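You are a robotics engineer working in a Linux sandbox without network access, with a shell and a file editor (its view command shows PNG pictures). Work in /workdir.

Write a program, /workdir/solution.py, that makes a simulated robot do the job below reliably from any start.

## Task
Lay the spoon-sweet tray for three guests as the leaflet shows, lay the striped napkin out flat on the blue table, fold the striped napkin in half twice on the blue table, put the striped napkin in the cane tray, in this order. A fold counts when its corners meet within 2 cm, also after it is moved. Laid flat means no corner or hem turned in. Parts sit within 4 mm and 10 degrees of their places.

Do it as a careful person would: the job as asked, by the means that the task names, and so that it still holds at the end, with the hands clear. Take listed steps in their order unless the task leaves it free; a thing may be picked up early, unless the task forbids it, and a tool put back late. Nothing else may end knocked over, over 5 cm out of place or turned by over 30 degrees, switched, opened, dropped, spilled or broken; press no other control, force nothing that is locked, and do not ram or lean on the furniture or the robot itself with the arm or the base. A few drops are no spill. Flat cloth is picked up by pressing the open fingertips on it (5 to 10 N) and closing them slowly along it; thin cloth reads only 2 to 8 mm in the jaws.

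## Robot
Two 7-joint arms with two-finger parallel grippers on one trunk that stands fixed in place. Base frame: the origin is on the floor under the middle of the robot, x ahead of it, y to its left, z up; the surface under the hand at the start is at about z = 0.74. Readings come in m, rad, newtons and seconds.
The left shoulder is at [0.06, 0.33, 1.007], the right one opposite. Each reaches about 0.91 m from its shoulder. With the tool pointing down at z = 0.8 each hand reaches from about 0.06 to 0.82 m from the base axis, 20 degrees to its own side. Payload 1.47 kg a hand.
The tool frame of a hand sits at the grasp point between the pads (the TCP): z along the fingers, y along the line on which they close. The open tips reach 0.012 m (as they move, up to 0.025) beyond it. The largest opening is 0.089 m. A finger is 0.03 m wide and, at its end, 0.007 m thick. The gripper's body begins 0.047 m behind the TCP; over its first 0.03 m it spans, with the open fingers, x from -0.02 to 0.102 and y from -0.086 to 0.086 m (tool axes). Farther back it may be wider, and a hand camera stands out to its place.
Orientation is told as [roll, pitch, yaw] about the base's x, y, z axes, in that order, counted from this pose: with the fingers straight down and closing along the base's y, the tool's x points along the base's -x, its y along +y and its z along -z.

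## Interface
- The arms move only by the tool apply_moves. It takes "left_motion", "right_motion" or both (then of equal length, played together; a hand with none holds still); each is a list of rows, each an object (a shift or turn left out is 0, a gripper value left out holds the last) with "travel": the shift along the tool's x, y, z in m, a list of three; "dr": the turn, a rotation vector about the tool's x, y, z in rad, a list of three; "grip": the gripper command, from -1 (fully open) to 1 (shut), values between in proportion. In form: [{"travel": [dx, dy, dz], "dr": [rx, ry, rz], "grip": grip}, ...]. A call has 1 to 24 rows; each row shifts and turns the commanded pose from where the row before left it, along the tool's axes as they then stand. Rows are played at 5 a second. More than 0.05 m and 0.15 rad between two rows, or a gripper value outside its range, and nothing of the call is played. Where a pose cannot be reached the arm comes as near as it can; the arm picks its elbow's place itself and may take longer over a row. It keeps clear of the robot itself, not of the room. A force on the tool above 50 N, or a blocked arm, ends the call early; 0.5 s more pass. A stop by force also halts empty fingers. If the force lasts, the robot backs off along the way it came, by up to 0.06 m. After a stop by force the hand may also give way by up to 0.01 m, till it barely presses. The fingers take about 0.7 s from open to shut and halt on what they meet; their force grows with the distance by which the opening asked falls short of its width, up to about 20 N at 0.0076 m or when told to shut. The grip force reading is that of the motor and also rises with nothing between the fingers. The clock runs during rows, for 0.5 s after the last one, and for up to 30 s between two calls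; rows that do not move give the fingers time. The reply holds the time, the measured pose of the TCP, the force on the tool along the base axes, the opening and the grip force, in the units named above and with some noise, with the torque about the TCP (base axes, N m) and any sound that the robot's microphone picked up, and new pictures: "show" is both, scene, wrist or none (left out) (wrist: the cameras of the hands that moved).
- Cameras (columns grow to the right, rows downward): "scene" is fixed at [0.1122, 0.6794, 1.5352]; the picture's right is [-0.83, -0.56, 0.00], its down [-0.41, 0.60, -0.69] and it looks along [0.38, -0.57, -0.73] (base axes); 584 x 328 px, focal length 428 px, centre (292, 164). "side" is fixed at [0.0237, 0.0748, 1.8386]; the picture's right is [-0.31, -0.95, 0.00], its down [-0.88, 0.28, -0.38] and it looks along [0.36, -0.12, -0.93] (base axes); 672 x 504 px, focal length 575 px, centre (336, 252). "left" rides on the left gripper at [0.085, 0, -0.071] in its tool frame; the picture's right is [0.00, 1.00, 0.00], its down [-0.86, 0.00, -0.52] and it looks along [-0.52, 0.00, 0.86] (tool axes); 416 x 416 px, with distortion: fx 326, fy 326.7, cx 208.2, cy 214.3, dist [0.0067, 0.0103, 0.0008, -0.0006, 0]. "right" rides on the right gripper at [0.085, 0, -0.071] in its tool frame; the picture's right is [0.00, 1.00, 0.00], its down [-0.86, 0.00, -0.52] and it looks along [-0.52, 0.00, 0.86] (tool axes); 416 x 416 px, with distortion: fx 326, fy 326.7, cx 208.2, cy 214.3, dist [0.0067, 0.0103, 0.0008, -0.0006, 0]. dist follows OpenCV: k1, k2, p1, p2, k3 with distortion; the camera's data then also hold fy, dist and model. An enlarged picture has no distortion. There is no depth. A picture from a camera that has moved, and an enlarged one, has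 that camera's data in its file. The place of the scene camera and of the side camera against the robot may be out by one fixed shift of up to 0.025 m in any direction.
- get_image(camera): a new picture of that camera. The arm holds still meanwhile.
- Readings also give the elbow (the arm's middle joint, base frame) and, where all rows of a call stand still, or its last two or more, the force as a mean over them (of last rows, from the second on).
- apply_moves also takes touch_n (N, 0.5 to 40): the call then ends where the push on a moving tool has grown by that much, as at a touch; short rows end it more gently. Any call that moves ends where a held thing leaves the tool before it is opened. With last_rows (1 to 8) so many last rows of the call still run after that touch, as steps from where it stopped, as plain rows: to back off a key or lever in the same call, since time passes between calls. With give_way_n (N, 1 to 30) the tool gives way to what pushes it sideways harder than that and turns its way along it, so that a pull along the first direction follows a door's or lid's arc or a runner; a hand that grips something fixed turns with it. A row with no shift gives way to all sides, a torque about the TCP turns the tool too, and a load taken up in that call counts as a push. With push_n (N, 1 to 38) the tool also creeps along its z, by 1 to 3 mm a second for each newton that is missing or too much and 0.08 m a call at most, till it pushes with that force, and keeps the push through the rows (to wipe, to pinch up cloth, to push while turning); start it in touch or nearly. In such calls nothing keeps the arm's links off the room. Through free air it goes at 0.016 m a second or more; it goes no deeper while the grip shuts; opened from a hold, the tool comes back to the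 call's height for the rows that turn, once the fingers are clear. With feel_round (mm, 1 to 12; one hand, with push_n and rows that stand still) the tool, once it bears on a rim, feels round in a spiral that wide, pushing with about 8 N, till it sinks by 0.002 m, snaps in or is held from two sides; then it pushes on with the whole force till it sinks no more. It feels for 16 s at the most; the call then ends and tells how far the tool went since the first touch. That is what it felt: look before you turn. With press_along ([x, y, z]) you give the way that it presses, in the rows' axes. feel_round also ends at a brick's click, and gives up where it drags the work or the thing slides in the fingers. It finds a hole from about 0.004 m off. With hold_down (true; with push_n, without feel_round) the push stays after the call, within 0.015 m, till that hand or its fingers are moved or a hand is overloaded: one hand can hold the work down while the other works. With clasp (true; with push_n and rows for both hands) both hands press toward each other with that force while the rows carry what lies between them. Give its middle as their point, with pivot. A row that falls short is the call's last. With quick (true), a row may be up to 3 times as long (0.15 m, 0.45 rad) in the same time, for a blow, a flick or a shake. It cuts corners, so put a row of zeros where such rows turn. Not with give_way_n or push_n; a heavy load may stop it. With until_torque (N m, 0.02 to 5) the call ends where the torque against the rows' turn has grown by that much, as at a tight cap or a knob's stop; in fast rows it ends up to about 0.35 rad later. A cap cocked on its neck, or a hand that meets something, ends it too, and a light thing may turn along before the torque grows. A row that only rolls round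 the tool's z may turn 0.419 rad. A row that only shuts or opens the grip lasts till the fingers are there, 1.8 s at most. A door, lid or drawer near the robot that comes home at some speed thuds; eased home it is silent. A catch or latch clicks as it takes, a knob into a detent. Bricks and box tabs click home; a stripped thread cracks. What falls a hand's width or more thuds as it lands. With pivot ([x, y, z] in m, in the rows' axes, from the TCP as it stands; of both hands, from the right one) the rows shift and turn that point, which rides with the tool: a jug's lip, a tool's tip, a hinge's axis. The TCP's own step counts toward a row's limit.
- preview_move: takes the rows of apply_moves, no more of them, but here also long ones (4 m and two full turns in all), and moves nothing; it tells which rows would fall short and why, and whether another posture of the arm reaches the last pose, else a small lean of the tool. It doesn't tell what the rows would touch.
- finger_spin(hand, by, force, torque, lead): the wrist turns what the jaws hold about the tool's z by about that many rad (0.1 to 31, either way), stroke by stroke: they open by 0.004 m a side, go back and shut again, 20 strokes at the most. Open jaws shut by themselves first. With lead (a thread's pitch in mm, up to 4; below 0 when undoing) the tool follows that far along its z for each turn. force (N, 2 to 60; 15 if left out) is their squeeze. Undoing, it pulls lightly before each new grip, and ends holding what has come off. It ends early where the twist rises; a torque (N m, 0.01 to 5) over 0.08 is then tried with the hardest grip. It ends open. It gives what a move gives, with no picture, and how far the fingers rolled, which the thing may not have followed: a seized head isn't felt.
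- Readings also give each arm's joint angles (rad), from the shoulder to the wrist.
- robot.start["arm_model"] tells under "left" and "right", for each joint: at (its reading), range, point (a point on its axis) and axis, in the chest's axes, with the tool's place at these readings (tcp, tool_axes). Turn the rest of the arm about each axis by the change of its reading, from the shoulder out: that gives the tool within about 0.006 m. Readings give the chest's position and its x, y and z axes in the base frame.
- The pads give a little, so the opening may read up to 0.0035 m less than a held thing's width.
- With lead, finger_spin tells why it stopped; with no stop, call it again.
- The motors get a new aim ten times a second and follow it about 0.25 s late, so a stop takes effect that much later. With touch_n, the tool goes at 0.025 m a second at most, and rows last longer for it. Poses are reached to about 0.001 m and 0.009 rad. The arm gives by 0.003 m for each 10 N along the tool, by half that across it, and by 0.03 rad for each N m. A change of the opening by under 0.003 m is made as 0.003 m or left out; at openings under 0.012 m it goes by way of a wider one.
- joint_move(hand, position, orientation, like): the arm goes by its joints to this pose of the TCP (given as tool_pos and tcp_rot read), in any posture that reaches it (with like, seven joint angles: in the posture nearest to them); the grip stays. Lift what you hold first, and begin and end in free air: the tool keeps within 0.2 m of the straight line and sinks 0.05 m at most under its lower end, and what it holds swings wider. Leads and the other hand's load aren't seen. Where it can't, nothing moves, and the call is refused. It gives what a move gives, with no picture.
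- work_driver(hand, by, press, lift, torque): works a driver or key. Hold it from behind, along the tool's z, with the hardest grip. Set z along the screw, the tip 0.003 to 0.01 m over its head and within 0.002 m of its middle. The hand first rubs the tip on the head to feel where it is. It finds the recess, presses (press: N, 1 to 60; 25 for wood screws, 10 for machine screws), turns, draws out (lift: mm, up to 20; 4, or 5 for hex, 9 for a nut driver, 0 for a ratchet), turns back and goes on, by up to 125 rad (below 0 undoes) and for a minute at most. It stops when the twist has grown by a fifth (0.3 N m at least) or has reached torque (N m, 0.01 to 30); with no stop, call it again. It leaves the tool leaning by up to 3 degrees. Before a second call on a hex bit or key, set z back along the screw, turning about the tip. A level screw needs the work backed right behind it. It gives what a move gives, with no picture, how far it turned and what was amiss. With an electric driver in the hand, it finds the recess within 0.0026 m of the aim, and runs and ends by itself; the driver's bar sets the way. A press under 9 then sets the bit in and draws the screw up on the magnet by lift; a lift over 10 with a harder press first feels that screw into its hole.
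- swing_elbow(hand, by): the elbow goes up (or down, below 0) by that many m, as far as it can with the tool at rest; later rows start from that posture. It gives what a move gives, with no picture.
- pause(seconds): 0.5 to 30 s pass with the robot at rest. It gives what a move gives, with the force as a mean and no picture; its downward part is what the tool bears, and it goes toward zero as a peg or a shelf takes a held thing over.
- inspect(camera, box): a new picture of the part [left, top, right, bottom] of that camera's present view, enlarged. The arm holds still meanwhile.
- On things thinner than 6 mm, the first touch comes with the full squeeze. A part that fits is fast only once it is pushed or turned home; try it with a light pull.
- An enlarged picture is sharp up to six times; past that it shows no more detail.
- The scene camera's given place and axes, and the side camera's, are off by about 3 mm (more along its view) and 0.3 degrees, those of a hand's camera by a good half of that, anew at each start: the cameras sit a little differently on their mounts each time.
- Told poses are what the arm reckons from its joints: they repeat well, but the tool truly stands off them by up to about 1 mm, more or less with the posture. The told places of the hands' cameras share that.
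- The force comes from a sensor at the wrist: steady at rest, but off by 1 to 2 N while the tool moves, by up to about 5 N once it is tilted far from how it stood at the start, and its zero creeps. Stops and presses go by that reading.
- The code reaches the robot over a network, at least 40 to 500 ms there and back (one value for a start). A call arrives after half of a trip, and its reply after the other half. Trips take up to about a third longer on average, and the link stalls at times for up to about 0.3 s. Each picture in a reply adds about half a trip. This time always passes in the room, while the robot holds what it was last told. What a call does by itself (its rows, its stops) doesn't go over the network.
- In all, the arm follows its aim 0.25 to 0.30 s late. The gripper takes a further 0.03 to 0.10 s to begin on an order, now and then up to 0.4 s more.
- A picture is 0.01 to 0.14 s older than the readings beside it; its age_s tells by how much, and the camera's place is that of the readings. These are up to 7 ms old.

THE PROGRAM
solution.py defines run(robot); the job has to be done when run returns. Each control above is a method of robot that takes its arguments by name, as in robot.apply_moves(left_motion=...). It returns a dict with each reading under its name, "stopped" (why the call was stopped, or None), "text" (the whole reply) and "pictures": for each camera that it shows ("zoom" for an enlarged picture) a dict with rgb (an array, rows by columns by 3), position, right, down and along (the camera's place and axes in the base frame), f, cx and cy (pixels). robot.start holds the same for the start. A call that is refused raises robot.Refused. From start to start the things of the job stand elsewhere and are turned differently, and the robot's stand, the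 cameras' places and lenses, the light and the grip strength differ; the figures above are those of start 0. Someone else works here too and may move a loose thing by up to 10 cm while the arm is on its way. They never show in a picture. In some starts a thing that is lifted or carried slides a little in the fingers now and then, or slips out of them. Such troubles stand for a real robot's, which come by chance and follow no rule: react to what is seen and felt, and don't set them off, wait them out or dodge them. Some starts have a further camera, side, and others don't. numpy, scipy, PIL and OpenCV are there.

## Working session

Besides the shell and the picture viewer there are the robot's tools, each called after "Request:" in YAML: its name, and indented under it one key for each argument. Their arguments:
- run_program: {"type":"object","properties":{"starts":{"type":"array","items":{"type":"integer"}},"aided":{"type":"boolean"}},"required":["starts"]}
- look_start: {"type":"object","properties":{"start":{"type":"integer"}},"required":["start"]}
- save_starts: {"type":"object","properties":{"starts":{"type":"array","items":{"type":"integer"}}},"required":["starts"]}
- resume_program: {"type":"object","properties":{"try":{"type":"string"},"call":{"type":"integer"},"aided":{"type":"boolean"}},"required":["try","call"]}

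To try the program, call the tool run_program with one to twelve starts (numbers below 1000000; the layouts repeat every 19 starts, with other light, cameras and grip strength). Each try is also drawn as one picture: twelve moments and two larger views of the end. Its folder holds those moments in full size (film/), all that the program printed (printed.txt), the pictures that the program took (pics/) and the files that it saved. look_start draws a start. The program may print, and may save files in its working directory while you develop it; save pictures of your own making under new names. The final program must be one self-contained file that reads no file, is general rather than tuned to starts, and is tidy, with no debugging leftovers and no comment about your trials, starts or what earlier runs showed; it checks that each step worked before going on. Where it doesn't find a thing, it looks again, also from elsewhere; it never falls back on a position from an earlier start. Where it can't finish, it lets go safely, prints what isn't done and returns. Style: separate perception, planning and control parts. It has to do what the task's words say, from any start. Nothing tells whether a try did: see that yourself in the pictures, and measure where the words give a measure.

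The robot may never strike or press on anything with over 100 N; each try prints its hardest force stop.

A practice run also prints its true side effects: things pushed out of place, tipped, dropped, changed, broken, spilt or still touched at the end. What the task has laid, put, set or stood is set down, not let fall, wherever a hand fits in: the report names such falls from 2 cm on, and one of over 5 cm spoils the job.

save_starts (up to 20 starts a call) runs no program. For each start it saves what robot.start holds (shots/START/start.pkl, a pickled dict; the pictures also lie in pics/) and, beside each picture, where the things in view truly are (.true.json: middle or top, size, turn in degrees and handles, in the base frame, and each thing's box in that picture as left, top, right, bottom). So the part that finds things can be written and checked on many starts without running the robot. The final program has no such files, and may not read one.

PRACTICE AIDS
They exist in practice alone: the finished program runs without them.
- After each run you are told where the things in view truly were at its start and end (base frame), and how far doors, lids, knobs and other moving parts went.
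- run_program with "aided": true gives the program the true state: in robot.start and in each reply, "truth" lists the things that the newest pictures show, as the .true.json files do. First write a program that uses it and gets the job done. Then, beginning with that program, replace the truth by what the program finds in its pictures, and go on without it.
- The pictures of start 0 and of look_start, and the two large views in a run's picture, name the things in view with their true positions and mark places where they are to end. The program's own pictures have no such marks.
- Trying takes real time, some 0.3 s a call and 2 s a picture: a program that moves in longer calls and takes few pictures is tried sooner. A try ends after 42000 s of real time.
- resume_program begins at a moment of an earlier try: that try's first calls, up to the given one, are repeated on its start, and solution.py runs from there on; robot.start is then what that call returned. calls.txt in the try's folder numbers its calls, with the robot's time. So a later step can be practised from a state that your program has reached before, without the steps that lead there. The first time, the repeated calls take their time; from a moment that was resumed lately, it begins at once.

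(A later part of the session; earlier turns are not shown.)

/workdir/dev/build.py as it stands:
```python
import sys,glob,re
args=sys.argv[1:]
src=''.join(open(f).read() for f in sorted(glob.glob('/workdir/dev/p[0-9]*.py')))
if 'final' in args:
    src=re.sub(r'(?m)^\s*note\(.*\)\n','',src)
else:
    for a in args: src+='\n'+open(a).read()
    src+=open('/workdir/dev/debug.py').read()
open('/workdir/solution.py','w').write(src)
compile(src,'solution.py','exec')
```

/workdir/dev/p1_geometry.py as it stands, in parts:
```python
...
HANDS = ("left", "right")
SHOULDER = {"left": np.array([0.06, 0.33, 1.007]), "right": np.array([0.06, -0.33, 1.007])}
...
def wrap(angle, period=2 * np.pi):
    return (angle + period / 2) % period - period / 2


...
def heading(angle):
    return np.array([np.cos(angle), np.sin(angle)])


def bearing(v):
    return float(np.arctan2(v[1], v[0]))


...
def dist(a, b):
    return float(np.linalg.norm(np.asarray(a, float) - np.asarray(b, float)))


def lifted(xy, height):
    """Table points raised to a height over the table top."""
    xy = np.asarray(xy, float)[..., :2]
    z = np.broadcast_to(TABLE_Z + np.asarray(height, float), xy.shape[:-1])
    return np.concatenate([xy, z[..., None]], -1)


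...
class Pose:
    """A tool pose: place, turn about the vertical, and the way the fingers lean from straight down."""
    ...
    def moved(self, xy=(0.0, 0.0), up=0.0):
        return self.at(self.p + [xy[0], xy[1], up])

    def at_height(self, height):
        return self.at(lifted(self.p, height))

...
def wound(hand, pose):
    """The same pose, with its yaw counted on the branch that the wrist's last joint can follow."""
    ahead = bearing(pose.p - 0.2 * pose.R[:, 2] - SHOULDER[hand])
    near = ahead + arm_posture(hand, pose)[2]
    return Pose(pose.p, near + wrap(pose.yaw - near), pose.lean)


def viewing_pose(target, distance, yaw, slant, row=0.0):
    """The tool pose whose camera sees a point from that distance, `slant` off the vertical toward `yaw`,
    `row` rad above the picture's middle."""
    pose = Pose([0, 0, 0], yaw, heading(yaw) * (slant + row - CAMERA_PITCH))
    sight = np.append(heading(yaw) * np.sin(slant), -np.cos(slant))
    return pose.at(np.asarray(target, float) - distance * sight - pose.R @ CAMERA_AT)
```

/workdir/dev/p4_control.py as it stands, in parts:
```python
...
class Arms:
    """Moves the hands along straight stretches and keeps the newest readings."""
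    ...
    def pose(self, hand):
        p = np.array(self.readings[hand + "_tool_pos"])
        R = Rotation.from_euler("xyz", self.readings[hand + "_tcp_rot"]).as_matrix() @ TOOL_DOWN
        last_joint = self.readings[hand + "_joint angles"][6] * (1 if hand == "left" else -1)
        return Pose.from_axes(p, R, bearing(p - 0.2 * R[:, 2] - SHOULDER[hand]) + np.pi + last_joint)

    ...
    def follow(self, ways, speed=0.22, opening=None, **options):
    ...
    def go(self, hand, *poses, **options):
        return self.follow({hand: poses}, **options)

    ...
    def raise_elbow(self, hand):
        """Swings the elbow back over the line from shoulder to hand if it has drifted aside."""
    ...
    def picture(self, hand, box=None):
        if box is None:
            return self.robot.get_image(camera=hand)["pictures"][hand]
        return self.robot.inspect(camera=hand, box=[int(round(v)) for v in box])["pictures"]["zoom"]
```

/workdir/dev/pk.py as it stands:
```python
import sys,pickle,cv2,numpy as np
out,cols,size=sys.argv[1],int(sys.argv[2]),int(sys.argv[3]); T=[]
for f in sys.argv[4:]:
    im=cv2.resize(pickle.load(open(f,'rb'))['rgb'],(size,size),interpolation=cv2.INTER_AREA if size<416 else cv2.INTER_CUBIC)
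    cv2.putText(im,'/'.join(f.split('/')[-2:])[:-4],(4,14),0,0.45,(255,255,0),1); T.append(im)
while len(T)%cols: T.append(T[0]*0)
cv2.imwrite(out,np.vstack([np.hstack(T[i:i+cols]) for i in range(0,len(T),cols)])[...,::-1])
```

```bash
cd /workdir; cat > dev/x_survey.py <<'E'
def run(robot):
    A=Arms(robot); known={}
    def pic(h,box=None):
        A.picture(h,box)
        for t in robot.truth or []:
            if 'centre' in t: known[(t['name'],round(t['centre'][0],2),round(t['centre'][1],2))]=t
    def find(n): return [t for t in known.values() if t['name']==n]
    def view(h,t):
        return viewing_pose(lifted(t,0),0.47,bearing(np.array(t)-SHOULDER[h][:2])+np.pi,0.1,0.08)
    park={'left':Pose([0.25,0.62,1.10],4.1),'right':Pose([0.25,-0.62,1.10],2.2)}
    A.follow({h:[A.pose(h).at_height(0.36)] for h in HANDS})
    A.follow({'left':[Pose([0.35,0.3,1.1],A.pose('left').yaw),view('left',(0.36,0.32))],'right':[Pose([0.35,-0.3,1.1],A.pose('right').yaw),view('right',(0.38,-0.45))]})
    for h in HANDS: A.raise_elbow(h)
    for t in [(0.36,0.32),(0.36,0.08),(0.62,0.08),(0.62,0.32),(0.62,0.55),(0.36,0.55)]:
        A.go('left',view('left',t)); pic('left')
    for t in [(0.38,-0.45),(0.62,-0.45),(0.62,-0.18),(0.38,-0.18)]:
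        A.go('right',view('right',t)); pic('right')
    A.go('right',park['right'])
    pickle=_pk; pickle.dump(list(known.values()),open('known.pkl','wb'))
    tr=np.array(find('serving tray')[0]['centre'])[:2]
    b=bearing(tr-SHOULDER['left'][:2])
    for phi,h in ((1.6,0.30),(1.6,0.16),(3.14,0.16),(3.14,0.24),(4.7,0.16),(4.7,0.30)):
        P=Pose(lifted(tr,h),b+phi)
        if phi==3.14: P=P.moved(heading(b)*-0.03)
        if h==0.30: P=P.moved(heading(b+phi)*-0.08)
        A.go('left',P); pic('left')
    A.go('left',A.pose('left').at_height(0.3))
    for n in ('fig sweet jar','guest glass','sweet dish','fork block'):
        for t in find(n)[:2]:
            c=np.array(t['centre'])[:2]; d=dist(c,SHOULDER['left'][:2])
            if d>0.62 or d<0.24: continue
            yaw=bearing(c-SHOULDER['left'][:2])+np.pi
            if n=='fork block': yaw=yaw+wrap(np.radians(t['yaw'])-yaw,np.pi)
            P=Pose(lifted(c,0.19 if n=='fork block' else 0.15),yaw)
            A.go('left',P.at_height(0.25),P); pic('left')
            if n=='fork block':
                P=Pose(P.p,yaw+np.pi/2*(1 if wound('left',P).yaw-bearing(c-SHOULDER['left'][:2])<np.pi else -1)); A.go('left',P); pic('left',[108,114,308,314])
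            A.go('left',P.at_height(0.25))
E
python3 dev/build.py dev/x_survey.py
```

```text
(no output)
```

Request:
run_program:
  starts: [114,115,116,117,118,119,120,121,122,123]
  aided: true

```text
start 114: the program ran to its end; ended at 80 s after 56 calls; force stops 0; side effects: none; picture: runs/011_start114/film.png
truly, at the start (base frame, m): serving tray middle [0.536, 0.117, 0.761], turned -98.0 degrees; guest glass middle [0.41, 0.405, 0.778], turned 129.0 degrees; sweet dish middle [0.271, 0.227, 0.756], turned 111.0 degrees; sweet fork middle [0.344, 0.09, 0.8], turned -78.0 degrees; guest glass middle [0.54, 0.428, 0.778], turned 31.0 degrees; sweet dish middle [0.361, 0.3, 0.756], turned -75.0 degrees; sweet fork middle [0.349, 0.066, 0.8], turned -78.0 degrees; guest glass middle [0.496, 0.326, 0.778], turned 56.0 degrees; sweet dish middle [0.449, -0.097, 0.756], turned -111.0 degrees; sweet fork middle [0.359, 0.044, 0.8], turned -78.0 degrees; fig sweet jar middle [0.374, 0.199, 0.774], turned 131.0 degrees; striped napkin middle [0.468, -0.205, 0.755], its own corners [[0.357, -0.154, 0.741], [0.399, -0.19, 0.741], [0.548, -0.212, 0.741], [0.526, -0.111, 0.742]], 32% lying open; blue table top [0.605, -0.05, 0.74], turned 90.0 degrees; cane tray top [0.466, -0.45, 0.745], turned 128.0 degrees; fork block middle [0.352, 0.067, 0.757], turned -78.0 degrees; cane tray middle [0.466, -0.45, 0.751], turned -52.0 degrees
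truly, at the end (base frame, m): serving tray middle [0.536, 0.117, 0.761], turned -98.0 degrees; guest glass middle [0.41, 0.405, 0.778], turned 129.0 degrees; sweet dish middle [0.271, 0.227, 0.756], turned 111.0 degrees; sweet fork middle [0.344, 0.09, 0.8], turned -78.0 degrees; guest glass middle [0.54, 0.428, 0.778], turned 31.0 degrees; sweet dish middle [0.361, 0.3, 0.756], turned -75.0 degrees; sweet fork middle [0.349, 0.066, 0.8], turned -78.0 degrees; guest glass middle [0.496, 0.326, 0.778], turned 56.0 degrees; sweet dish middle [0.449, -0.097, 0.756], turned -111.0 degrees; sweet fork middle [0.359, 0.044, 0.8], turned -78.0 degrees; fig sweet jar middle [0.374, 0.199, 0.774], turned 131.0 degrees; striped napkin middle [0.468, -0.205, 0.755], its own corners [[0.357, -0.154, 0.741], [0.399, -0.19, 0.741], [0.548, -0.212, 0.741], [0.526, -0.111, 0.742]], 32% lying open; blue table top [0.605, -0.05, 0.74], turned 90.0 degrees; cane tray top [0.466, -0.45, 0.745], turned 128.0 degrees; fork block middle [0.352, 0.067, 0.757], turned -78.0 degrees

start 115: the program ran to its end; ended at 94 s after 55 calls; force stops 0; side effects: none; picture: runs/011_start115/film.png
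truly, at the start (base frame, m): serving tray middle [0.639, 0.168, 0.761], turned -98.0 degrees; guest glass middle [0.553, 0.379, 0.778], turned 1.0 degrees; sweet dish middle [0.465, 0.143, 0.756], turned -66.0 degrees; sweet fork middle [0.371, 0.148, 0.8], turned -94.0 degrees; guest glass middle [0.655, 0.409, 0.778], turned 173.0 degrees; sweet dish middle [0.732, 0.514, 0.756], turned -83.0 degrees; sweet fork middle [0.369, 0.124, 0.8], turned -94.0 degrees; guest glass middle [0.408, 0.442, 0.778], turned 123.0 degrees; sweet dish middle [0.44, 0.342, 0.756], turned 71.0 degrees; sweet fork middle [0.373, 0.099, 0.8], turned -94.0 degrees; fig sweet jar middle [0.42, -0.049, 0.774], turned -66.0 degrees; striped napkin middle [0.553, -0.135, 0.755], its own corners [[0.462, -0.07, 0.741], [0.481, -0.1, 0.741], [0.651, -0.175, 0.741], [0.624, -0.059, 0.741]], 31% lying open; blue table top [0.705, 0.05, 0.74], turned 90.0 degrees; cane tray top [0.606, -0.383, 0.745], turned 85.0 degrees; fork block middle [0.372, 0.123, 0.757], turned -94.0 degrees; cane tray middle [0.606, -0.383, 0.751], turned -95.0 degrees
truly, at the end (base frame, m): serving tray middle [0.639, 0.168, 0.761], turned -98.0 degrees; guest glass middle [0.553, 0.379, 0.778], turned 1.0 degrees; sweet dish middle [0.465, 0.143, 0.756], turned -66.0 degrees; sweet fork middle [0.371, 0.148, 0.8], turned -94.0 degrees; guest glass middle [0.655, 0.409, 0.778], turned 173.0 degrees; sweet dish middle [0.732, 0.514, 0.756], turned -83.0 degrees; sweet fork middle [0.369, 0.124, 0.8], turned -94.0 degrees; guest glass middle [0.408, 0.442, 0.778], turned 123.0 degrees; sweet dish middle [0.44, 0.342, 0.756], turned 71.0 degrees; sweet fork middle [0.373, 0.099, 0.8], turned -94.0 degrees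; fig sweet jar middle [0.42, -0.049, 0.774], turned -66.0 degrees; striped napkin middle [0.553, -0.135, 0.755], its own corners [[0.462, -0.07, 0.741], [0.481, -0.1, 0.741], [0.651, -0.175, 0.741], [0.624, -0.059, 0.741]], 31% lying open; blue table top [0.705, 0.05, 0.74], turned 90.0 degrees; cane tray top [0.606, -0.383, 0.745], turned 85.0 degrees; fork block middle [0.372, 0.123, 0.757], turned -94.0 degrees

start 116: the program ran to its end; ended at 88 s after 57 calls; force stops 0; side effects: none; picture: runs/011_start116/film.png
truly, at the start (base frame, m): serving tray middle [0.552, 0.145, 0.761], turned -79.0 degrees; guest glass middle [0.343, 0.307, 0.778], turned -174.0 degrees; sweet dish middle [0.425, 0.537, 0.756], turned 131.0 degrees; sweet fork middle [0.377, 0.152, 0.8], turned -87.0 degrees; guest glass middle [0.507, 0.425, 0.778], turned -89.0 degrees; sweet dish middle [0.394, -0.044, 0.756], turned 73.0 degrees; sweet fork middle [0.378, 0.128, 0.8], turned -87.0 degrees; guest glass middle [0.56, 0.351, 0.778], turned -61.0 degrees; sweet dish middle [0.36, 0.407, 0.756], turned 65.0 degrees; sweet fork middle [0.385, 0.105, 0.8], turned -87.0 degrees; fig sweet jar middle [0.669, 0.389, 0.774], turned -111.0 degrees; striped napkin middle [0.59, -0.136, 0.754], its own corners [[0.525, -0.038, 0.741], [0.532, -0.092, 0.741], [0.675, -0.21, 0.741], [0.687, -0.086, 0.742]], 31% lying open; blue table top [0.655, 0.05, 0.74], turned 90.0 degrees; cane tray top [0.504, -0.424, 0.745], turned 107.0 degrees; fork block middle [0.381, 0.128, 0.757], turned -87.0 degrees
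truly, at the end (base frame, m): serving tray middle [0.552, 0.145, 0.761], turned -79.0 degrees; guest glass middle [0.343, 0.307, 0.778], turned -174.0 degrees; sweet dish middle [0.425, 0.537, 0.756], turned 131.0 degrees; sweet fork middle [0.377, 0.152, 0.8], turned -87.0 degrees; guest glass middle [0.507, 0.425, 0.778], turned -89.0 degrees; sweet dish middle [0.394, -0.044, 0.756], turned 73.0 degrees; sweet fork middle [0.378, 0.128, 0.8], turned -87.0 degrees; guest glass middle [0.56, 0.351, 0.778], turned -61.0 degrees; sweet dish middle [0.36, 0.407, 0.756], turned 65.0 degrees; sweet fork middle [0.385, 0.105, 0.8], turned -87.0 degrees; fig sweet jar middle [0.669, 0.389, 0.774], turned -111.0 degrees; striped napkin middle [0.59, -0.136, 0.754], its own corners [[0.525, -0.038, 0.741], [0.532, -0.092, 0.741], [0.675, -0.21, 0.741], [0.687, -0.086, 0.742]], 31% lying open; blue table top [0.655, 0.05, 0.74], turned 90.0 degrees; cane tray top [0.504, -0.424, 0.745], turned 107.0 degrees; fork block middle [0.381, 0.128, 0.757], turned -87.0 degrees

start 117: the program ran to its end; ended at 84 s after 57 calls; force stops 0; side effects: none; picture: runs/011_start117/film.png
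truly, at the start (base frame, m): serving tray middle [0.547, 0.307, 0.761], turned 179.0 degrees; guest glass middle [0.61, 0.615, 0.778], turned 96.0 degrees; sweet dish middle [0.35, 0.436, 0.756], turned -75.0 degrees; sweet fork middle [0.354, 0.165, 0.8], turned -87.0 degrees; guest glass middle [0.472, 0.483, 0.778], turned -132.0 degrees; sweet dish middle [0.442, 0.066, 0.756], turned 164.0 degrees; sweet fork middle [0.355, 0.141, 0.8], turned -87.0 degrees; guest glass middle [0.466, 0.592, 0.778], turned 16.0 degrees; sweet dish middle [0.344, 0.267, 0.756], turned 86.0 degrees; sweet fork middle [0.362, 0.117, 0.8], turned -87.0 degrees; fig sweet jar middle [0.541, 0.13, 0.774], turned 20.0 degrees; striped napkin middle [0.555, -0.143, 0.757], its own corners [[0.453, -0.093, 0.741], [0.492, -0.126, 0.74], [0.652, -0.169, 0.741], [0.611, -0.056, 0.744]], 31% lying open; blue table top [0.655, 0.05, 0.74], turned 90.0 degrees; cane tray top [0.518, -0.403, 0.745], turned 58.0 degrees; fork block middle [0.358, 0.141, 0.757], turned -87.0 degrees; cane tray middle [0.518, -0.403, 0.751], turned -122.0 degrees
truly, at the end (base frame, m): serving tray middle [0.547, 0.307, 0.761], turned 179.0 degrees; guest glass middle [0.61, 0.615, 0.778], turned 96.0 degrees; sweet dish middle [0.35, 0.436, 0.756], turned -75.0 degrees; sweet fork middle [0.354, 0.165, 0.8], turned -87.0 degrees; guest glass middle [0.472, 0.483, 0.778], turned -132.0 degrees; sweet dish middle [0.442, 0.066, 0.756], turned 164.0 degrees; sweet fork middle [0.355, 0.141, 0.8], turned -87.0 degrees; guest glass middle [0.466, 0.592, 0.778], turned 16.0 degrees; sweet dish middle [0.344, 0.267, 0.756], turned 86.0 degrees; sweet fork middle [0.362, 0.117, 0.8], turned -87.0 degrees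; fig sweet jar middle [0.541, 0.13, 0.774], turned 20.0 degrees; striped napkin middle [0.555, -0.143, 0.757], its own corners [[0.453, -0.093, 0.741], [0.492, -0.126, 0.74], [0.652, -0.169, 0.741], [0.611, -0.056, 0.744]], 31% lying open; blue table top [0.655, 0.05, 0.74], turned 90.0 degrees; cane tray top [0.518, -0.403, 0.745], turned 58.0 degrees; fork block middle [0.358, 0.141, 0.757], turned -87.0 degrees

start 118: the program ran to its end; ended at 100 s after 55 calls; force stops 0; side effects: none; picture: runs/011_start118/film.png
truly, at the start (base frame, m): serving tray middle [0.659, 0.162, 0.761], turned -85.0 degrees; guest glass middle [0.589, 0.51, 0.778], turned -46.0 degrees; sweet dish middle [0.456, 0.215, 0.756], turned 45.0 degrees; sweet fork middle [0.368, 0.094, 0.8], turned -90.0 degrees; guest glass middle [0.738, 0.478, 0.778], turned 169.0 degrees; sweet dish middle [0.434, -0.114, 0.756], turned -166.0 degrees; sweet fork middle [0.368, 0.07, 0.8], turned -90.0 degrees; guest glass middle [0.579, 0.387, 0.778], turned 10.0 degrees; sweet dish middle [0.524, 0.105, 0.756], turned -177.0 degrees; sweet fork middle [0.374, 0.046, 0.8], turned -90.0 degrees; fig sweet jar middle [0.443, 0.466, 0.774], turned 85.0 degrees; striped napkin middle [0.571, -0.184, 0.756], its own corners [[0.468, -0.134, 0.742], [0.498, -0.181, 0.741], [0.658, -0.187, 0.741], [0.639, -0.099, 0.741]], 30% lying open; blue table top [0.705, 0.0, 0.74], turned 90.0 degrees; cane tray top [0.579, -0.453, 0.745], turned 126.0 degrees; fork block middle [0.371, 0.07, 0.757], turned -90.0 degrees
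truly, at the end (base frame, m): serving tray middle [0.659, 0.162, 0.761], turned -85.0 degrees; guest glass middle [0.589, 0.51, 0.778], turned -46.0 degrees; sweet dish middle [0.456, 0.215, 0.756], turned 45.0 degrees; sweet fork middle [0.368, 0.094, 0.8], turned -90.0 degrees; guest glass middle [0.738, 0.478, 0.778], turned 169.0 degrees; sweet dish middle [0.434, -0.114, 0.756], turned -166.0 degrees; sweet fork middle [0.368, 0.07, 0.8], turned -90.0 degrees; guest glass middle [0.579, 0.387, 0.778], turned 10.0 degrees; sweet dish middle [0.524, 0.105, 0.756], turned -177.0 degrees; sweet fork middle [0.374, 0.046, 0.8], turned -90.0 degrees; fig sweet jar middle [0.443, 0.466, 0.774], turned 85.0 degrees; striped napkin middle [0.571, -0.184, 0.756], its own corners [[0.468, -0.134, 0.742], [0.498, -0.181, 0.741], [0.658, -0.187, 0.741], [0.639, -0.099, 0.741]], 30% lying open; blue table top [0.705, 0.0, 0.74], turned 90.0 degrees; cane tray top [0.579, -0.453, 0.745], turned 126.0 degrees; fork block middle [0.371, 0.07, 0.757], turned -90.0 degrees

start 119: the program ran to its end; ended at 96 s after 58 calls; force stops 0; side effects: none; picture: runs/011_start119/film.png
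truly, at the start (base frame, m): serving tray middle [0.5, 0.162, 0.761], turned -88.0 degrees; guest glass middle [0.548, 0.363, 0.778], turned 13.0 degrees; sweet dish middle [0.247, 0.571, 0.756], turned -149.0 degrees; sweet fork middle [0.229, 0.097, 0.8], turned -84.0 degrees; guest glass middle [0.446, 0.391, 0.778], turned -71.0 degrees; sweet dish middle [0.266, 0.238, 0.756], turned 27.0 degrees; sweet fork middle [0.232, 0.073, 0.8], turned -84.0 degrees; guest glass middle [0.665, 0.523, 0.778], turned -148.0 degrees; sweet dish middle [0.356, 0.393, 0.756], turned -42.0 degrees; sweet fork middle [0.239, 0.05, 0.8], turned -84.0 degrees; fig sweet jar middle [0.368, 0.093, 0.774], turned 10.0 degrees; striped napkin middle [0.443, -0.072, 0.755], its own corners [[0.349, -0.006, 0.741], [0.369, -0.031, 0.741], [0.537, -0.113, 0.741], [0.535, -0.006, 0.741]], 31% lying open; blue table top [0.555, 0.05, 0.74], turned 90.0 degrees; cane tray top [0.367, -0.377, 0.745], turned 111.0 degrees; fork block middle [0.234, 0.074, 0.757], turned -84.0 degrees; leaflet middle [0.787, 0.086, 0.873], turned -90.0 degrees
truly, at the end (base frame, m): serving tray middle [0.5, 0.162, 0.761], turned -88.0 degrees; guest glass middle [0.548, 0.363, 0.778], turned 13.0 degrees; sweet dish middle [0.247, 0.571, 0.756], turned -149.0 degrees; sweet fork middle [0.229, 0.097, 0.8], turned -84.0 degrees; guest glass middle [0.446, 0.391, 0.778], turned -71.0 degrees; sweet dish middle [0.266, 0.238, 0.756], turned 27.0 degrees; sweet fork middle [0.232, 0.073, 0.8], turned -84.0 degrees; guest glass middle [0.665, 0.523, 0.778], turned -148.0 degrees; sweet dish middle [0.356, 0.393, 0.756], turned -42.0 degrees; sweet fork middle [0.239, 0.05, 0.8], turned -84.0 degrees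; fig sweet jar middle [0.368, 0.093, 0.774], turned 10.0 degrees; striped napkin middle [0.443, -0.072, 0.755], its own corners [[0.349, -0.006, 0.741], [0.369, -0.031, 0.741], [0.537, -0.113, 0.741], [0.535, -0.006, 0.741]], 31% lying open; blue table top [0.555, 0.05, 0.74], turned 90.0 degrees; cane tray top [0.367, -0.377, 0.745], turned 111.0 degrees; fork block middle [0.234, 0.074, 0.757], turned -84.0 degrees; cane tray middle [0.367, -0.377, 0.751], turned -69.0 degrees

start 120: the program ran to its end; ended at 95 s after 58 calls; force stops 0; side effects: none; picture: runs/011_start120/film.png
truly, at the start (base frame, m): serving tray middle [0.587, 0.133, 0.761], turned 97.0 degrees; guest glass middle [0.51, 0.386, 0.778], turned 24.0 degrees; sweet dish middle [0.587, 0.474, 0.756], turned -128.0 degrees; sweet fork middle [0.392, 0.166, 0.8], turned -74.0 degrees; guest glass middle [0.688, 0.409, 0.778], turned 110.0 degrees; sweet dish middle [0.481, 0.522, 0.756], turned 177.0 degrees; sweet fork middle [0.398, 0.143, 0.8], turned -74.0 degrees; guest glass middle [0.674, 0.534, 0.778], turned 107.0 degrees; sweet dish middle [0.405, 0.371, 0.756], turned 119.0 degrees; sweet fork middle [0.41, 0.121, 0.8], turned -74.0 degrees; fig sweet jar middle [0.358, -0.063, 0.774], turned -71.0 degrees; striped napkin middle [0.524, -0.186, 0.754], its own corners [[0.444, -0.099, 0.741], [0.47, -0.148, 0.741], [0.616, -0.259, 0.741], [0.63, -0.158, 0.741]], 31% lying open; blue table top [0.705, 0.0, 0.74], turned 90.0 degrees; cane tray top [0.61, -0.466, 0.745], turned 111.0 degrees; fork block middle [0.401, 0.143, 0.757], turned -74.0 degrees; cane tray middle [0.61, -0.466, 0.751], turned -69.0 degrees
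truly, at the end (base frame, m): serving tray middle [0.587, 0.133, 0.761], turned 97.0 degrees; guest glass middle [0.51, 0.386, 0.778], turned 24.0 degrees; sweet dish middle [0.587, 0.474, 0.756], turned -128.0 degrees; sweet fork middle [0.392, 0.166, 0.8], turned -74.0 degrees; guest glass middle [0.688, 0.409, 0.778], turned 110.0 degrees; sweet dish middle [0.481, 0.522, 0.756], turned 177.0 degrees; sweet fork middle [0.398, 0.143, 0.8], turned -74.0 degrees; guest glass middle [0.674, 0.534, 0.778], turned 107.0 degrees; sweet dish middle [0.405, 0.371, 0.756], turned 119.0 degrees; sweet fork middle [0.41, 0.121, 0.8], turned -74.0 degrees; fig sweet jar middle [0.358, -0.063, 0.774], turned -71.0 degrees; striped napkin middle [0.524, -0.186, 0.754], its own corners [[0.444, -0.099, 0.741], [0.47, -0.148, 0.741], [0.616, -0.259, 0.741], [0.63, -0.158, 0.741]], 31% lying open; blue table top [0.705, 0.0, 0.74], turned 90.0 degrees; cane tray top [0.61, -0.466, 0.745], turned 111.0 degrees; fork block middle [0.401, 0.143, 0.757], turned -74.0 degrees

start 121: the program ran to its end; ended at 79 s after 55 calls; force stops 0; side effects: none; picture: runs/011_start121/film.png
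truly, at the start (base frame, m): serving tray middle [0.59, 0.126, 0.761], turned -176.0 degrees; guest glass middle [0.709, 0.383, 0.778], turned 109.0 degrees; sweet dish middle [0.377, 0.187, 0.756], turned -134.0 degrees; sweet fork middle [0.383, 0.074, 0.8], turned -92.0 degrees; guest glass middle [0.629, 0.423, 0.778], turned 74.0 degrees; sweet dish middle [0.421, 0.288, 0.756], turned -155.0 degrees; sweet fork middle [0.382, 0.05, 0.8], turned -92.0 degrees; guest glass middle [0.513, 0.367, 0.778], turned 163.0 degrees; sweet dish middle [0.415, 0.507, 0.756], turned -98.0 degrees; sweet fork middle [0.387, 0.026, 0.8], turned -92.0 degrees; fig sweet jar middle [0.395, -0.078, 0.774], turned 93.0 degrees; striped napkin middle [0.574, -0.196, 0.755], its own corners [[0.484, -0.122, 0.743], [0.498, -0.165, 0.741], [0.663, -0.242, 0.741], [0.672, -0.146, 0.741]], 31% lying open; blue table top [0.705, 0.0, 0.74], turned 90.0 degrees; cane tray top [0.516, -0.434, 0.745], turned 68.0 degrees; fork block middle [0.385, 0.05, 0.757], turned -92.0 degrees; cane tray middle [0.516, -0.434, 0.751], turned -112.0 degrees
truly, at the end (base frame, m): serving tray middle [0.59, 0.126, 0.761], turned -176.0 degrees; guest glass middle [0.709, 0.383, 0.778], turned 109.0 degrees; sweet dish middle [0.377, 0.187, 0.756], turned -134.0 degrees; sweet fork middle [0.383, 0.074, 0.8], turned -92.0 degrees; guest glass middle [0.629, 0.423, 0.778], turned 74.0 degrees; sweet dish middle [0.421, 0.288, 0.756], turned -155.0 degrees; sweet fork middle [0.382, 0.05, 0.8], turned -92.0 degrees; guest glass middle [0.513, 0.367, 0.778], turned 163.0 degrees; sweet dish middle [0.415, 0.507, 0.756], turned -98.0 degrees; sweet fork middle [0.387, 0.026, 0.8], turned -92.0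 degrees; fig sweet jar middle [0.395, -0.078, 0.774], turned 93.0 degrees; striped napkin middle [0.574, -0.196, 0.755], its own corners [[0.484, -0.122, 0.743], [0.498, -0.165, 0.741], [0.663, -0.242, 0.741], [0.672, -0.146, 0.741]], 31% lying open; blue table top [0.705, 0.0, 0.74], turned 90.0 degrees; cane tray top [0.516, -0.434, 0.745], turned 68.0 degrees; fork block middle [0.385, 0.05, 0.757], turned -92.0 degrees

start 122: the program ran to its end; ended at 81 s after 54 calls; force stops 0; side effects: none; picture: runs/011_start122/film.png
truly, at the start (base frame, m): serving tray middle [0.651, 0.208, 0.761], turned 82.0 degrees; guest glass middle [0.498, 0.275, 0.778], turned -64.0 degrees; sweet dish middle [0.383, 0.398, 0.756], turned -40.0 degrees; sweet fork middle [0.391, 0.26, 0.8], turned -105.0 degrees; guest glass middle [0.53, 0.426, 0.778], turned 120.0 degrees; sweet dish middle [0.522, 0.55, 0.756], turned -108.0 degrees; sweet fork middle [0.385, 0.236, 0.8], turned -105.0 degrees; guest glass middle [0.625, 0.441, 0.778], turned -11.0 degrees; sweet dish middle [0.485, 0.098, 0.756], turned -71.0 degrees; sweet fork middle [0.384, 0.212, 0.8], turned -105.0 degrees; fig sweet jar middle [0.729, 0.46, 0.774], turned -23.0 degrees; striped napkin middle [0.568, -0.094, 0.754], its own corners [[0.496, 0.002, 0.741], [0.505, -0.051, 0.741], [0.653, -0.157, 0.741], [0.675, -0.054, 0.741]], 32% lying open; blue table top [0.705, 0.1, 0.74], turned 90.0 degrees; cane tray top [0.46, -0.329, 0.745], turned 80.0 degrees; fork block middle [0.388, 0.236, 0.757], turned -105.0 degrees; cane tray middle [0.46, -0.329, 0.751], turned -100.0 degrees
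truly, at the end (base frame, m): serving tray middle [0.651, 0.208, 0.761], turned 82.0 degrees; guest glass middle [0.498, 0.275, 0.778], turned -64.0 degrees; sweet dish middle [0.383, 0.398, 0.756], turned -40.0 degrees; sweet fork middle [0.391, 0.26, 0.8], turned -105.0 degrees; guest glass middle [0.53, 0.426, 0.778], turned 120.0 degrees; sweet dish middle [0.522, 0.55, 0.756], turned -108.0 degrees; sweet fork middle [0.385, 0.236, 0.8], turned -105.0 degrees; guest glass middle [0.625, 0.441, 0.778], turned -11.0 degrees; sweet dish middle [0.485, 0.098, 0.756], turned -71.0 degrees; sweet fork middle [0.384, 0.212, 0.8], turned -105.0 degrees; fig sweet jar middle [0.729, 0.46, 0.774], turned -23.0 degrees; striped napkin middle [0.568, -0.094, 0.754], its own corners [[0.496, 0.002, 0.741], [0.505, -0.051, 0.741], [0.653, -0.157, 0.741], [0.675, -0.054, 0.741]], 32% lying open; blue table top [0.705, 0.1, 0.74], turned 90.0 degrees; cane tray top [0.46, -0.329, 0.745], turned 80.0 degrees; fork block middle [0.388, 0.236, 0.757], turned -105.0 degrees

start 123: the program ran to its end; ended at 94 s after 59 calls; force stops 0; side effects: none; picture: runs/011_start123/film.png
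truly, at the start (base frame, m): serving tray middle [0.475, 0.11, 0.761], turned 83.0 degrees; guest glass middle [0.462, 0.503, 0.778], turned -168.0 degrees; sweet dish middle [0.505, 0.406, 0.756], turned -30.0 degrees; sweet fork middle [0.335, 0.031, 0.8], turned -97.0 degrees; guest glass middle [0.293, 0.155, 0.778], turned 68.0 degrees; sweet dish middle [0.29, 0.471, 0.756], turned 27.0 degrees; sweet fork middle [0.333, 0.007, 0.8], turned -97.0 degrees; guest glass middle [0.613, 0.295, 0.778], turned -95.0 degrees; sweet dish middle [0.257, 0.045, 0.756], turned -92.0 degrees; sweet fork middle [0.335, -0.017, 0.8], turned -97.0 degrees; fig sweet jar middle [0.344, 0.361, 0.774], turned -122.0 degrees; striped napkin middle [0.466, -0.163, 0.755], its own corners [[0.364, -0.108, 0.741], [0.402, -0.15, 0.741], [0.569, -0.194, 0.741], [0.53, -0.083, 0.741]], 31% lying open; blue table top [0.555, 0.0, 0.74], turned 90.0 degrees; cane tray top [0.455, -0.472, 0.745], turned 126.0 degrees; fork block middle [0.335, 0.007, 0.757], turned -97.0 degrees; leaflet middle [0.767, 0.158, 0.873], turned -94.0 degrees
truly, at the end (base frame, m): serving tray middle [0.475, 0.11, 0.761], turned 83.0 degrees; guest glass middle [0.462, 0.503, 0.778], turned -168.0 degrees; sweet dish middle [0.505, 0.406, 0.756], turned -30.0 degrees; sweet fork middle [0.335, 0.031, 0.8], turned -97.0 degrees; guest glass middle [0.293, 0.155, 0.778], turned 68.0 degrees; sweet dish middle [0.29, 0.471, 0.756], turned 27.0 degrees; sweet fork middle [0.333, 0.007, 0.8], turned -97.0 degrees; guest glass middle [0.613, 0.295, 0.778], turned -95.0 degrees; sweet dish middle [0.257, 0.045, 0.756], turned -92.0 degrees; sweet fork middle [0.335, -0.017, 0.8], turned -97.0 degrees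; fig sweet jar middle [0.344, 0.361, 0.774], turned -122.0 degrees; striped napkin middle [0.466, -0.163, 0.755], its own corners [[0.364, -0.108, 0.741], [0.402, -0.15, 0.741], [0.569, -0.194, 0.741], [0.53, -0.083, 0.741]], 31% lying open; blue table top [0.555, 0.0, 0.74], turned 90.0 degrees; cane tray top [0.455, -0.472, 0.745], turned 126.0 degrees; fork block middle [0.335, 0.007, 0.757], turned -97.0 degrees; cane tray middle [0.455, -0.472, 0.751], turned -54.0 degrees
```

```bash
cd /workdir; grep -v pic runs/011_start114/log.txt | grep -i -E "reach|block|force" | head; grep -c . runs/011_start*/log.txt | head -3; grep -h -i reach runs/011_start*/log.txt | cut -c1-220 | head; python3 dev/pk.py v/a.png 6 260 runs/011_start118/c*.pkl
```

```text
  #4 t10/10 raise_elbow L P(0.3531 0.3195 h0.3715 y3.10 l0.36,-0.01) F[0.2,-0.4,0.1] w0.0888 g0 left hand out of reach, approa..left hand out of reach, approached as far as the arm can: row 1
  #5 t11/11 raise_elbow R P(0.3731 -0.4475 h0.3706 y2.78 l0.33,-0.13) F[-0.2,0.2,-0.2] w0.0888 g0 right hand out of reach, appro..right hand out of reach, approached as far as the arm can: row 1
runs/011_start114/log.txt:56
runs/011_start115/log.txt:55
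runs/011_start116/log.txt:57
  #4 t10/10 raise_elbow L P(0.3531 0.3195 h0.3715 y3.10 l0.36,-0.01) F[0.2,-0.4,0.1] w0.0888 g0 left hand out of reach, approa..left hand out of reach, approached as far as the arm can: row 1
  #5 t11/11 raise_elbow R P(0.3731 -0.4475 h0.3706 y2.78 l0.33,-0.13) F[-0.2,0.2,-0.2] w0.0888 g0 right hand out of reach, appro..right hand out of reach, approached as far as the arm can: row 1
  #4 t11/11 raise_elbow R P(0.3736 -0.4480 h0.3715 y2.78 l0.34,-0.13) F[0.1,0.2,0.0] w0.0887 g0 right hand out of reach, appro..right hand out of reach, approached as far as the arm can: row 1
  #4 t11/11 raise_elbow R P(0.3728 -0.4472 h0.3710 y2.78 l0.33,-0.13) F[-0.4,0.1,0.0] w0.0888 g0 right hand out of reach, appro..right hand out of reach, approached as far as the arm can: row 1
  #6 t20/18 raise_elbow L P(0.3524 0.3193 h0.3718 y3.11 l0.36,-0.01) F[-0.2,-0.2,0.1] w0.0889 g0 left hand out of reach, approa..left hand out of reach, approached as far as the arm can: row 1
  #7 t21/20 raise_elbow R P(0.3711 -0.4462 h0.3710 y2.79 l0.34,-0.13) F[-0.1,-0.1,0.0] w0.0889 g0 right hand out of reach, appro..right hand out of reach, approached as far as the arm can: row 1
  #6 t20/19 raise_elbow L P(0.3524 0.3197 h0.3712 y3.11 l0.36,-0.01) F[0.4,-0.1,0.3] w0.0887 g0 left hand out of reach, approa..left hand out of reach, approached as far as the arm can: row 1
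  #7 t21/20 raise_elbow R P(0.3742 -0.4489 h0.3711 y2.79 l0.34,-0.13) F[0.0,0.2,-0.9] w0.0887 g0 right hand out of reach, appro..right hand out of reach, approached as far as the arm can: row 1
  #4 t10/11 raise_elbow L P(0.3529 0.3196 h0.3713 y3.11 l0.36,-0.01) F[0.0,0.1,-0.1] w0.0888 g0 left hand out of reach, approa..left hand out of reach, approached as far as the arm can: row 1
  #4 t10/11 raise_elbow L P(0.3530 0.3199 h0.3720 y3.11 l0.36,-0.01) F[-0.2,0.8,0.8] w0.0888 g0 left hand out of reach, approa..left hand out of reach, approached as far as the arm can: row 1
```

View /workdir/v/a.png

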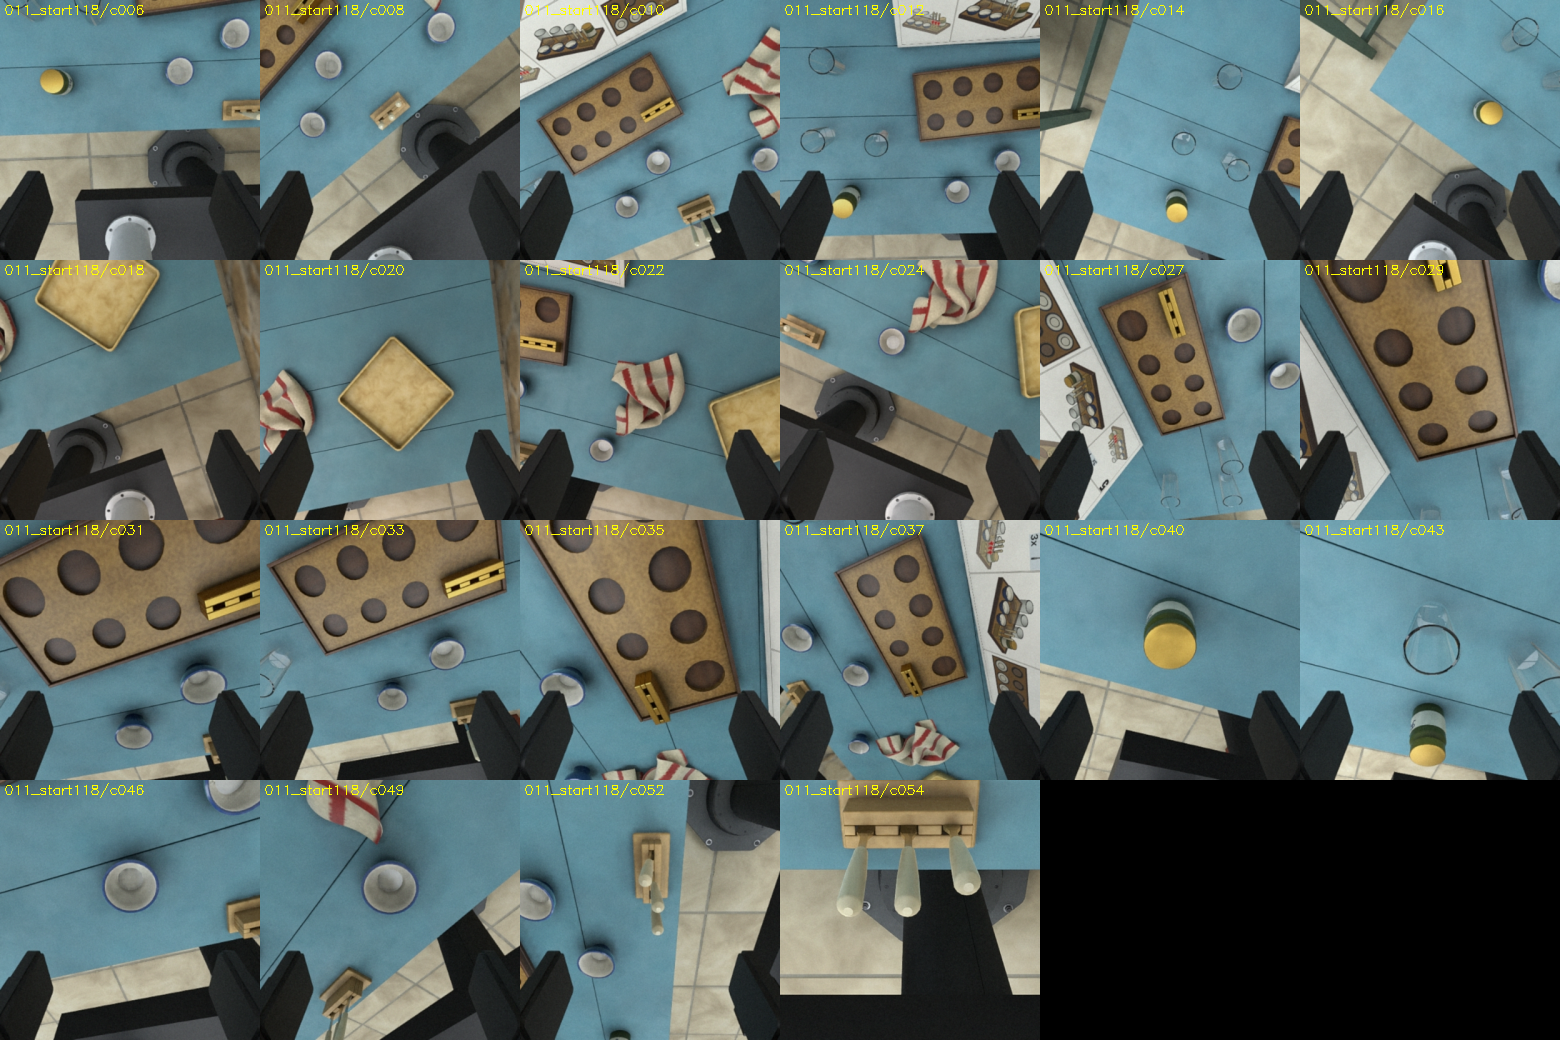

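```bash
cd /workdir; F=""; for i in 4 ; do for s in 114 115 116 117 118 119 120 121 122 123; do F="$F $(ls runs/011_start$s/c*.pkl | sed -n ${i}p)"; done; done; for s in 114 115 116 117 118 119 120 121 122 123; do F="$F $(ls runs/011_start$s/c*.pkl | tail -1)"; done; python3 dev/pk.py v/a.png 5 300 $F
```

```text
(no output)
```

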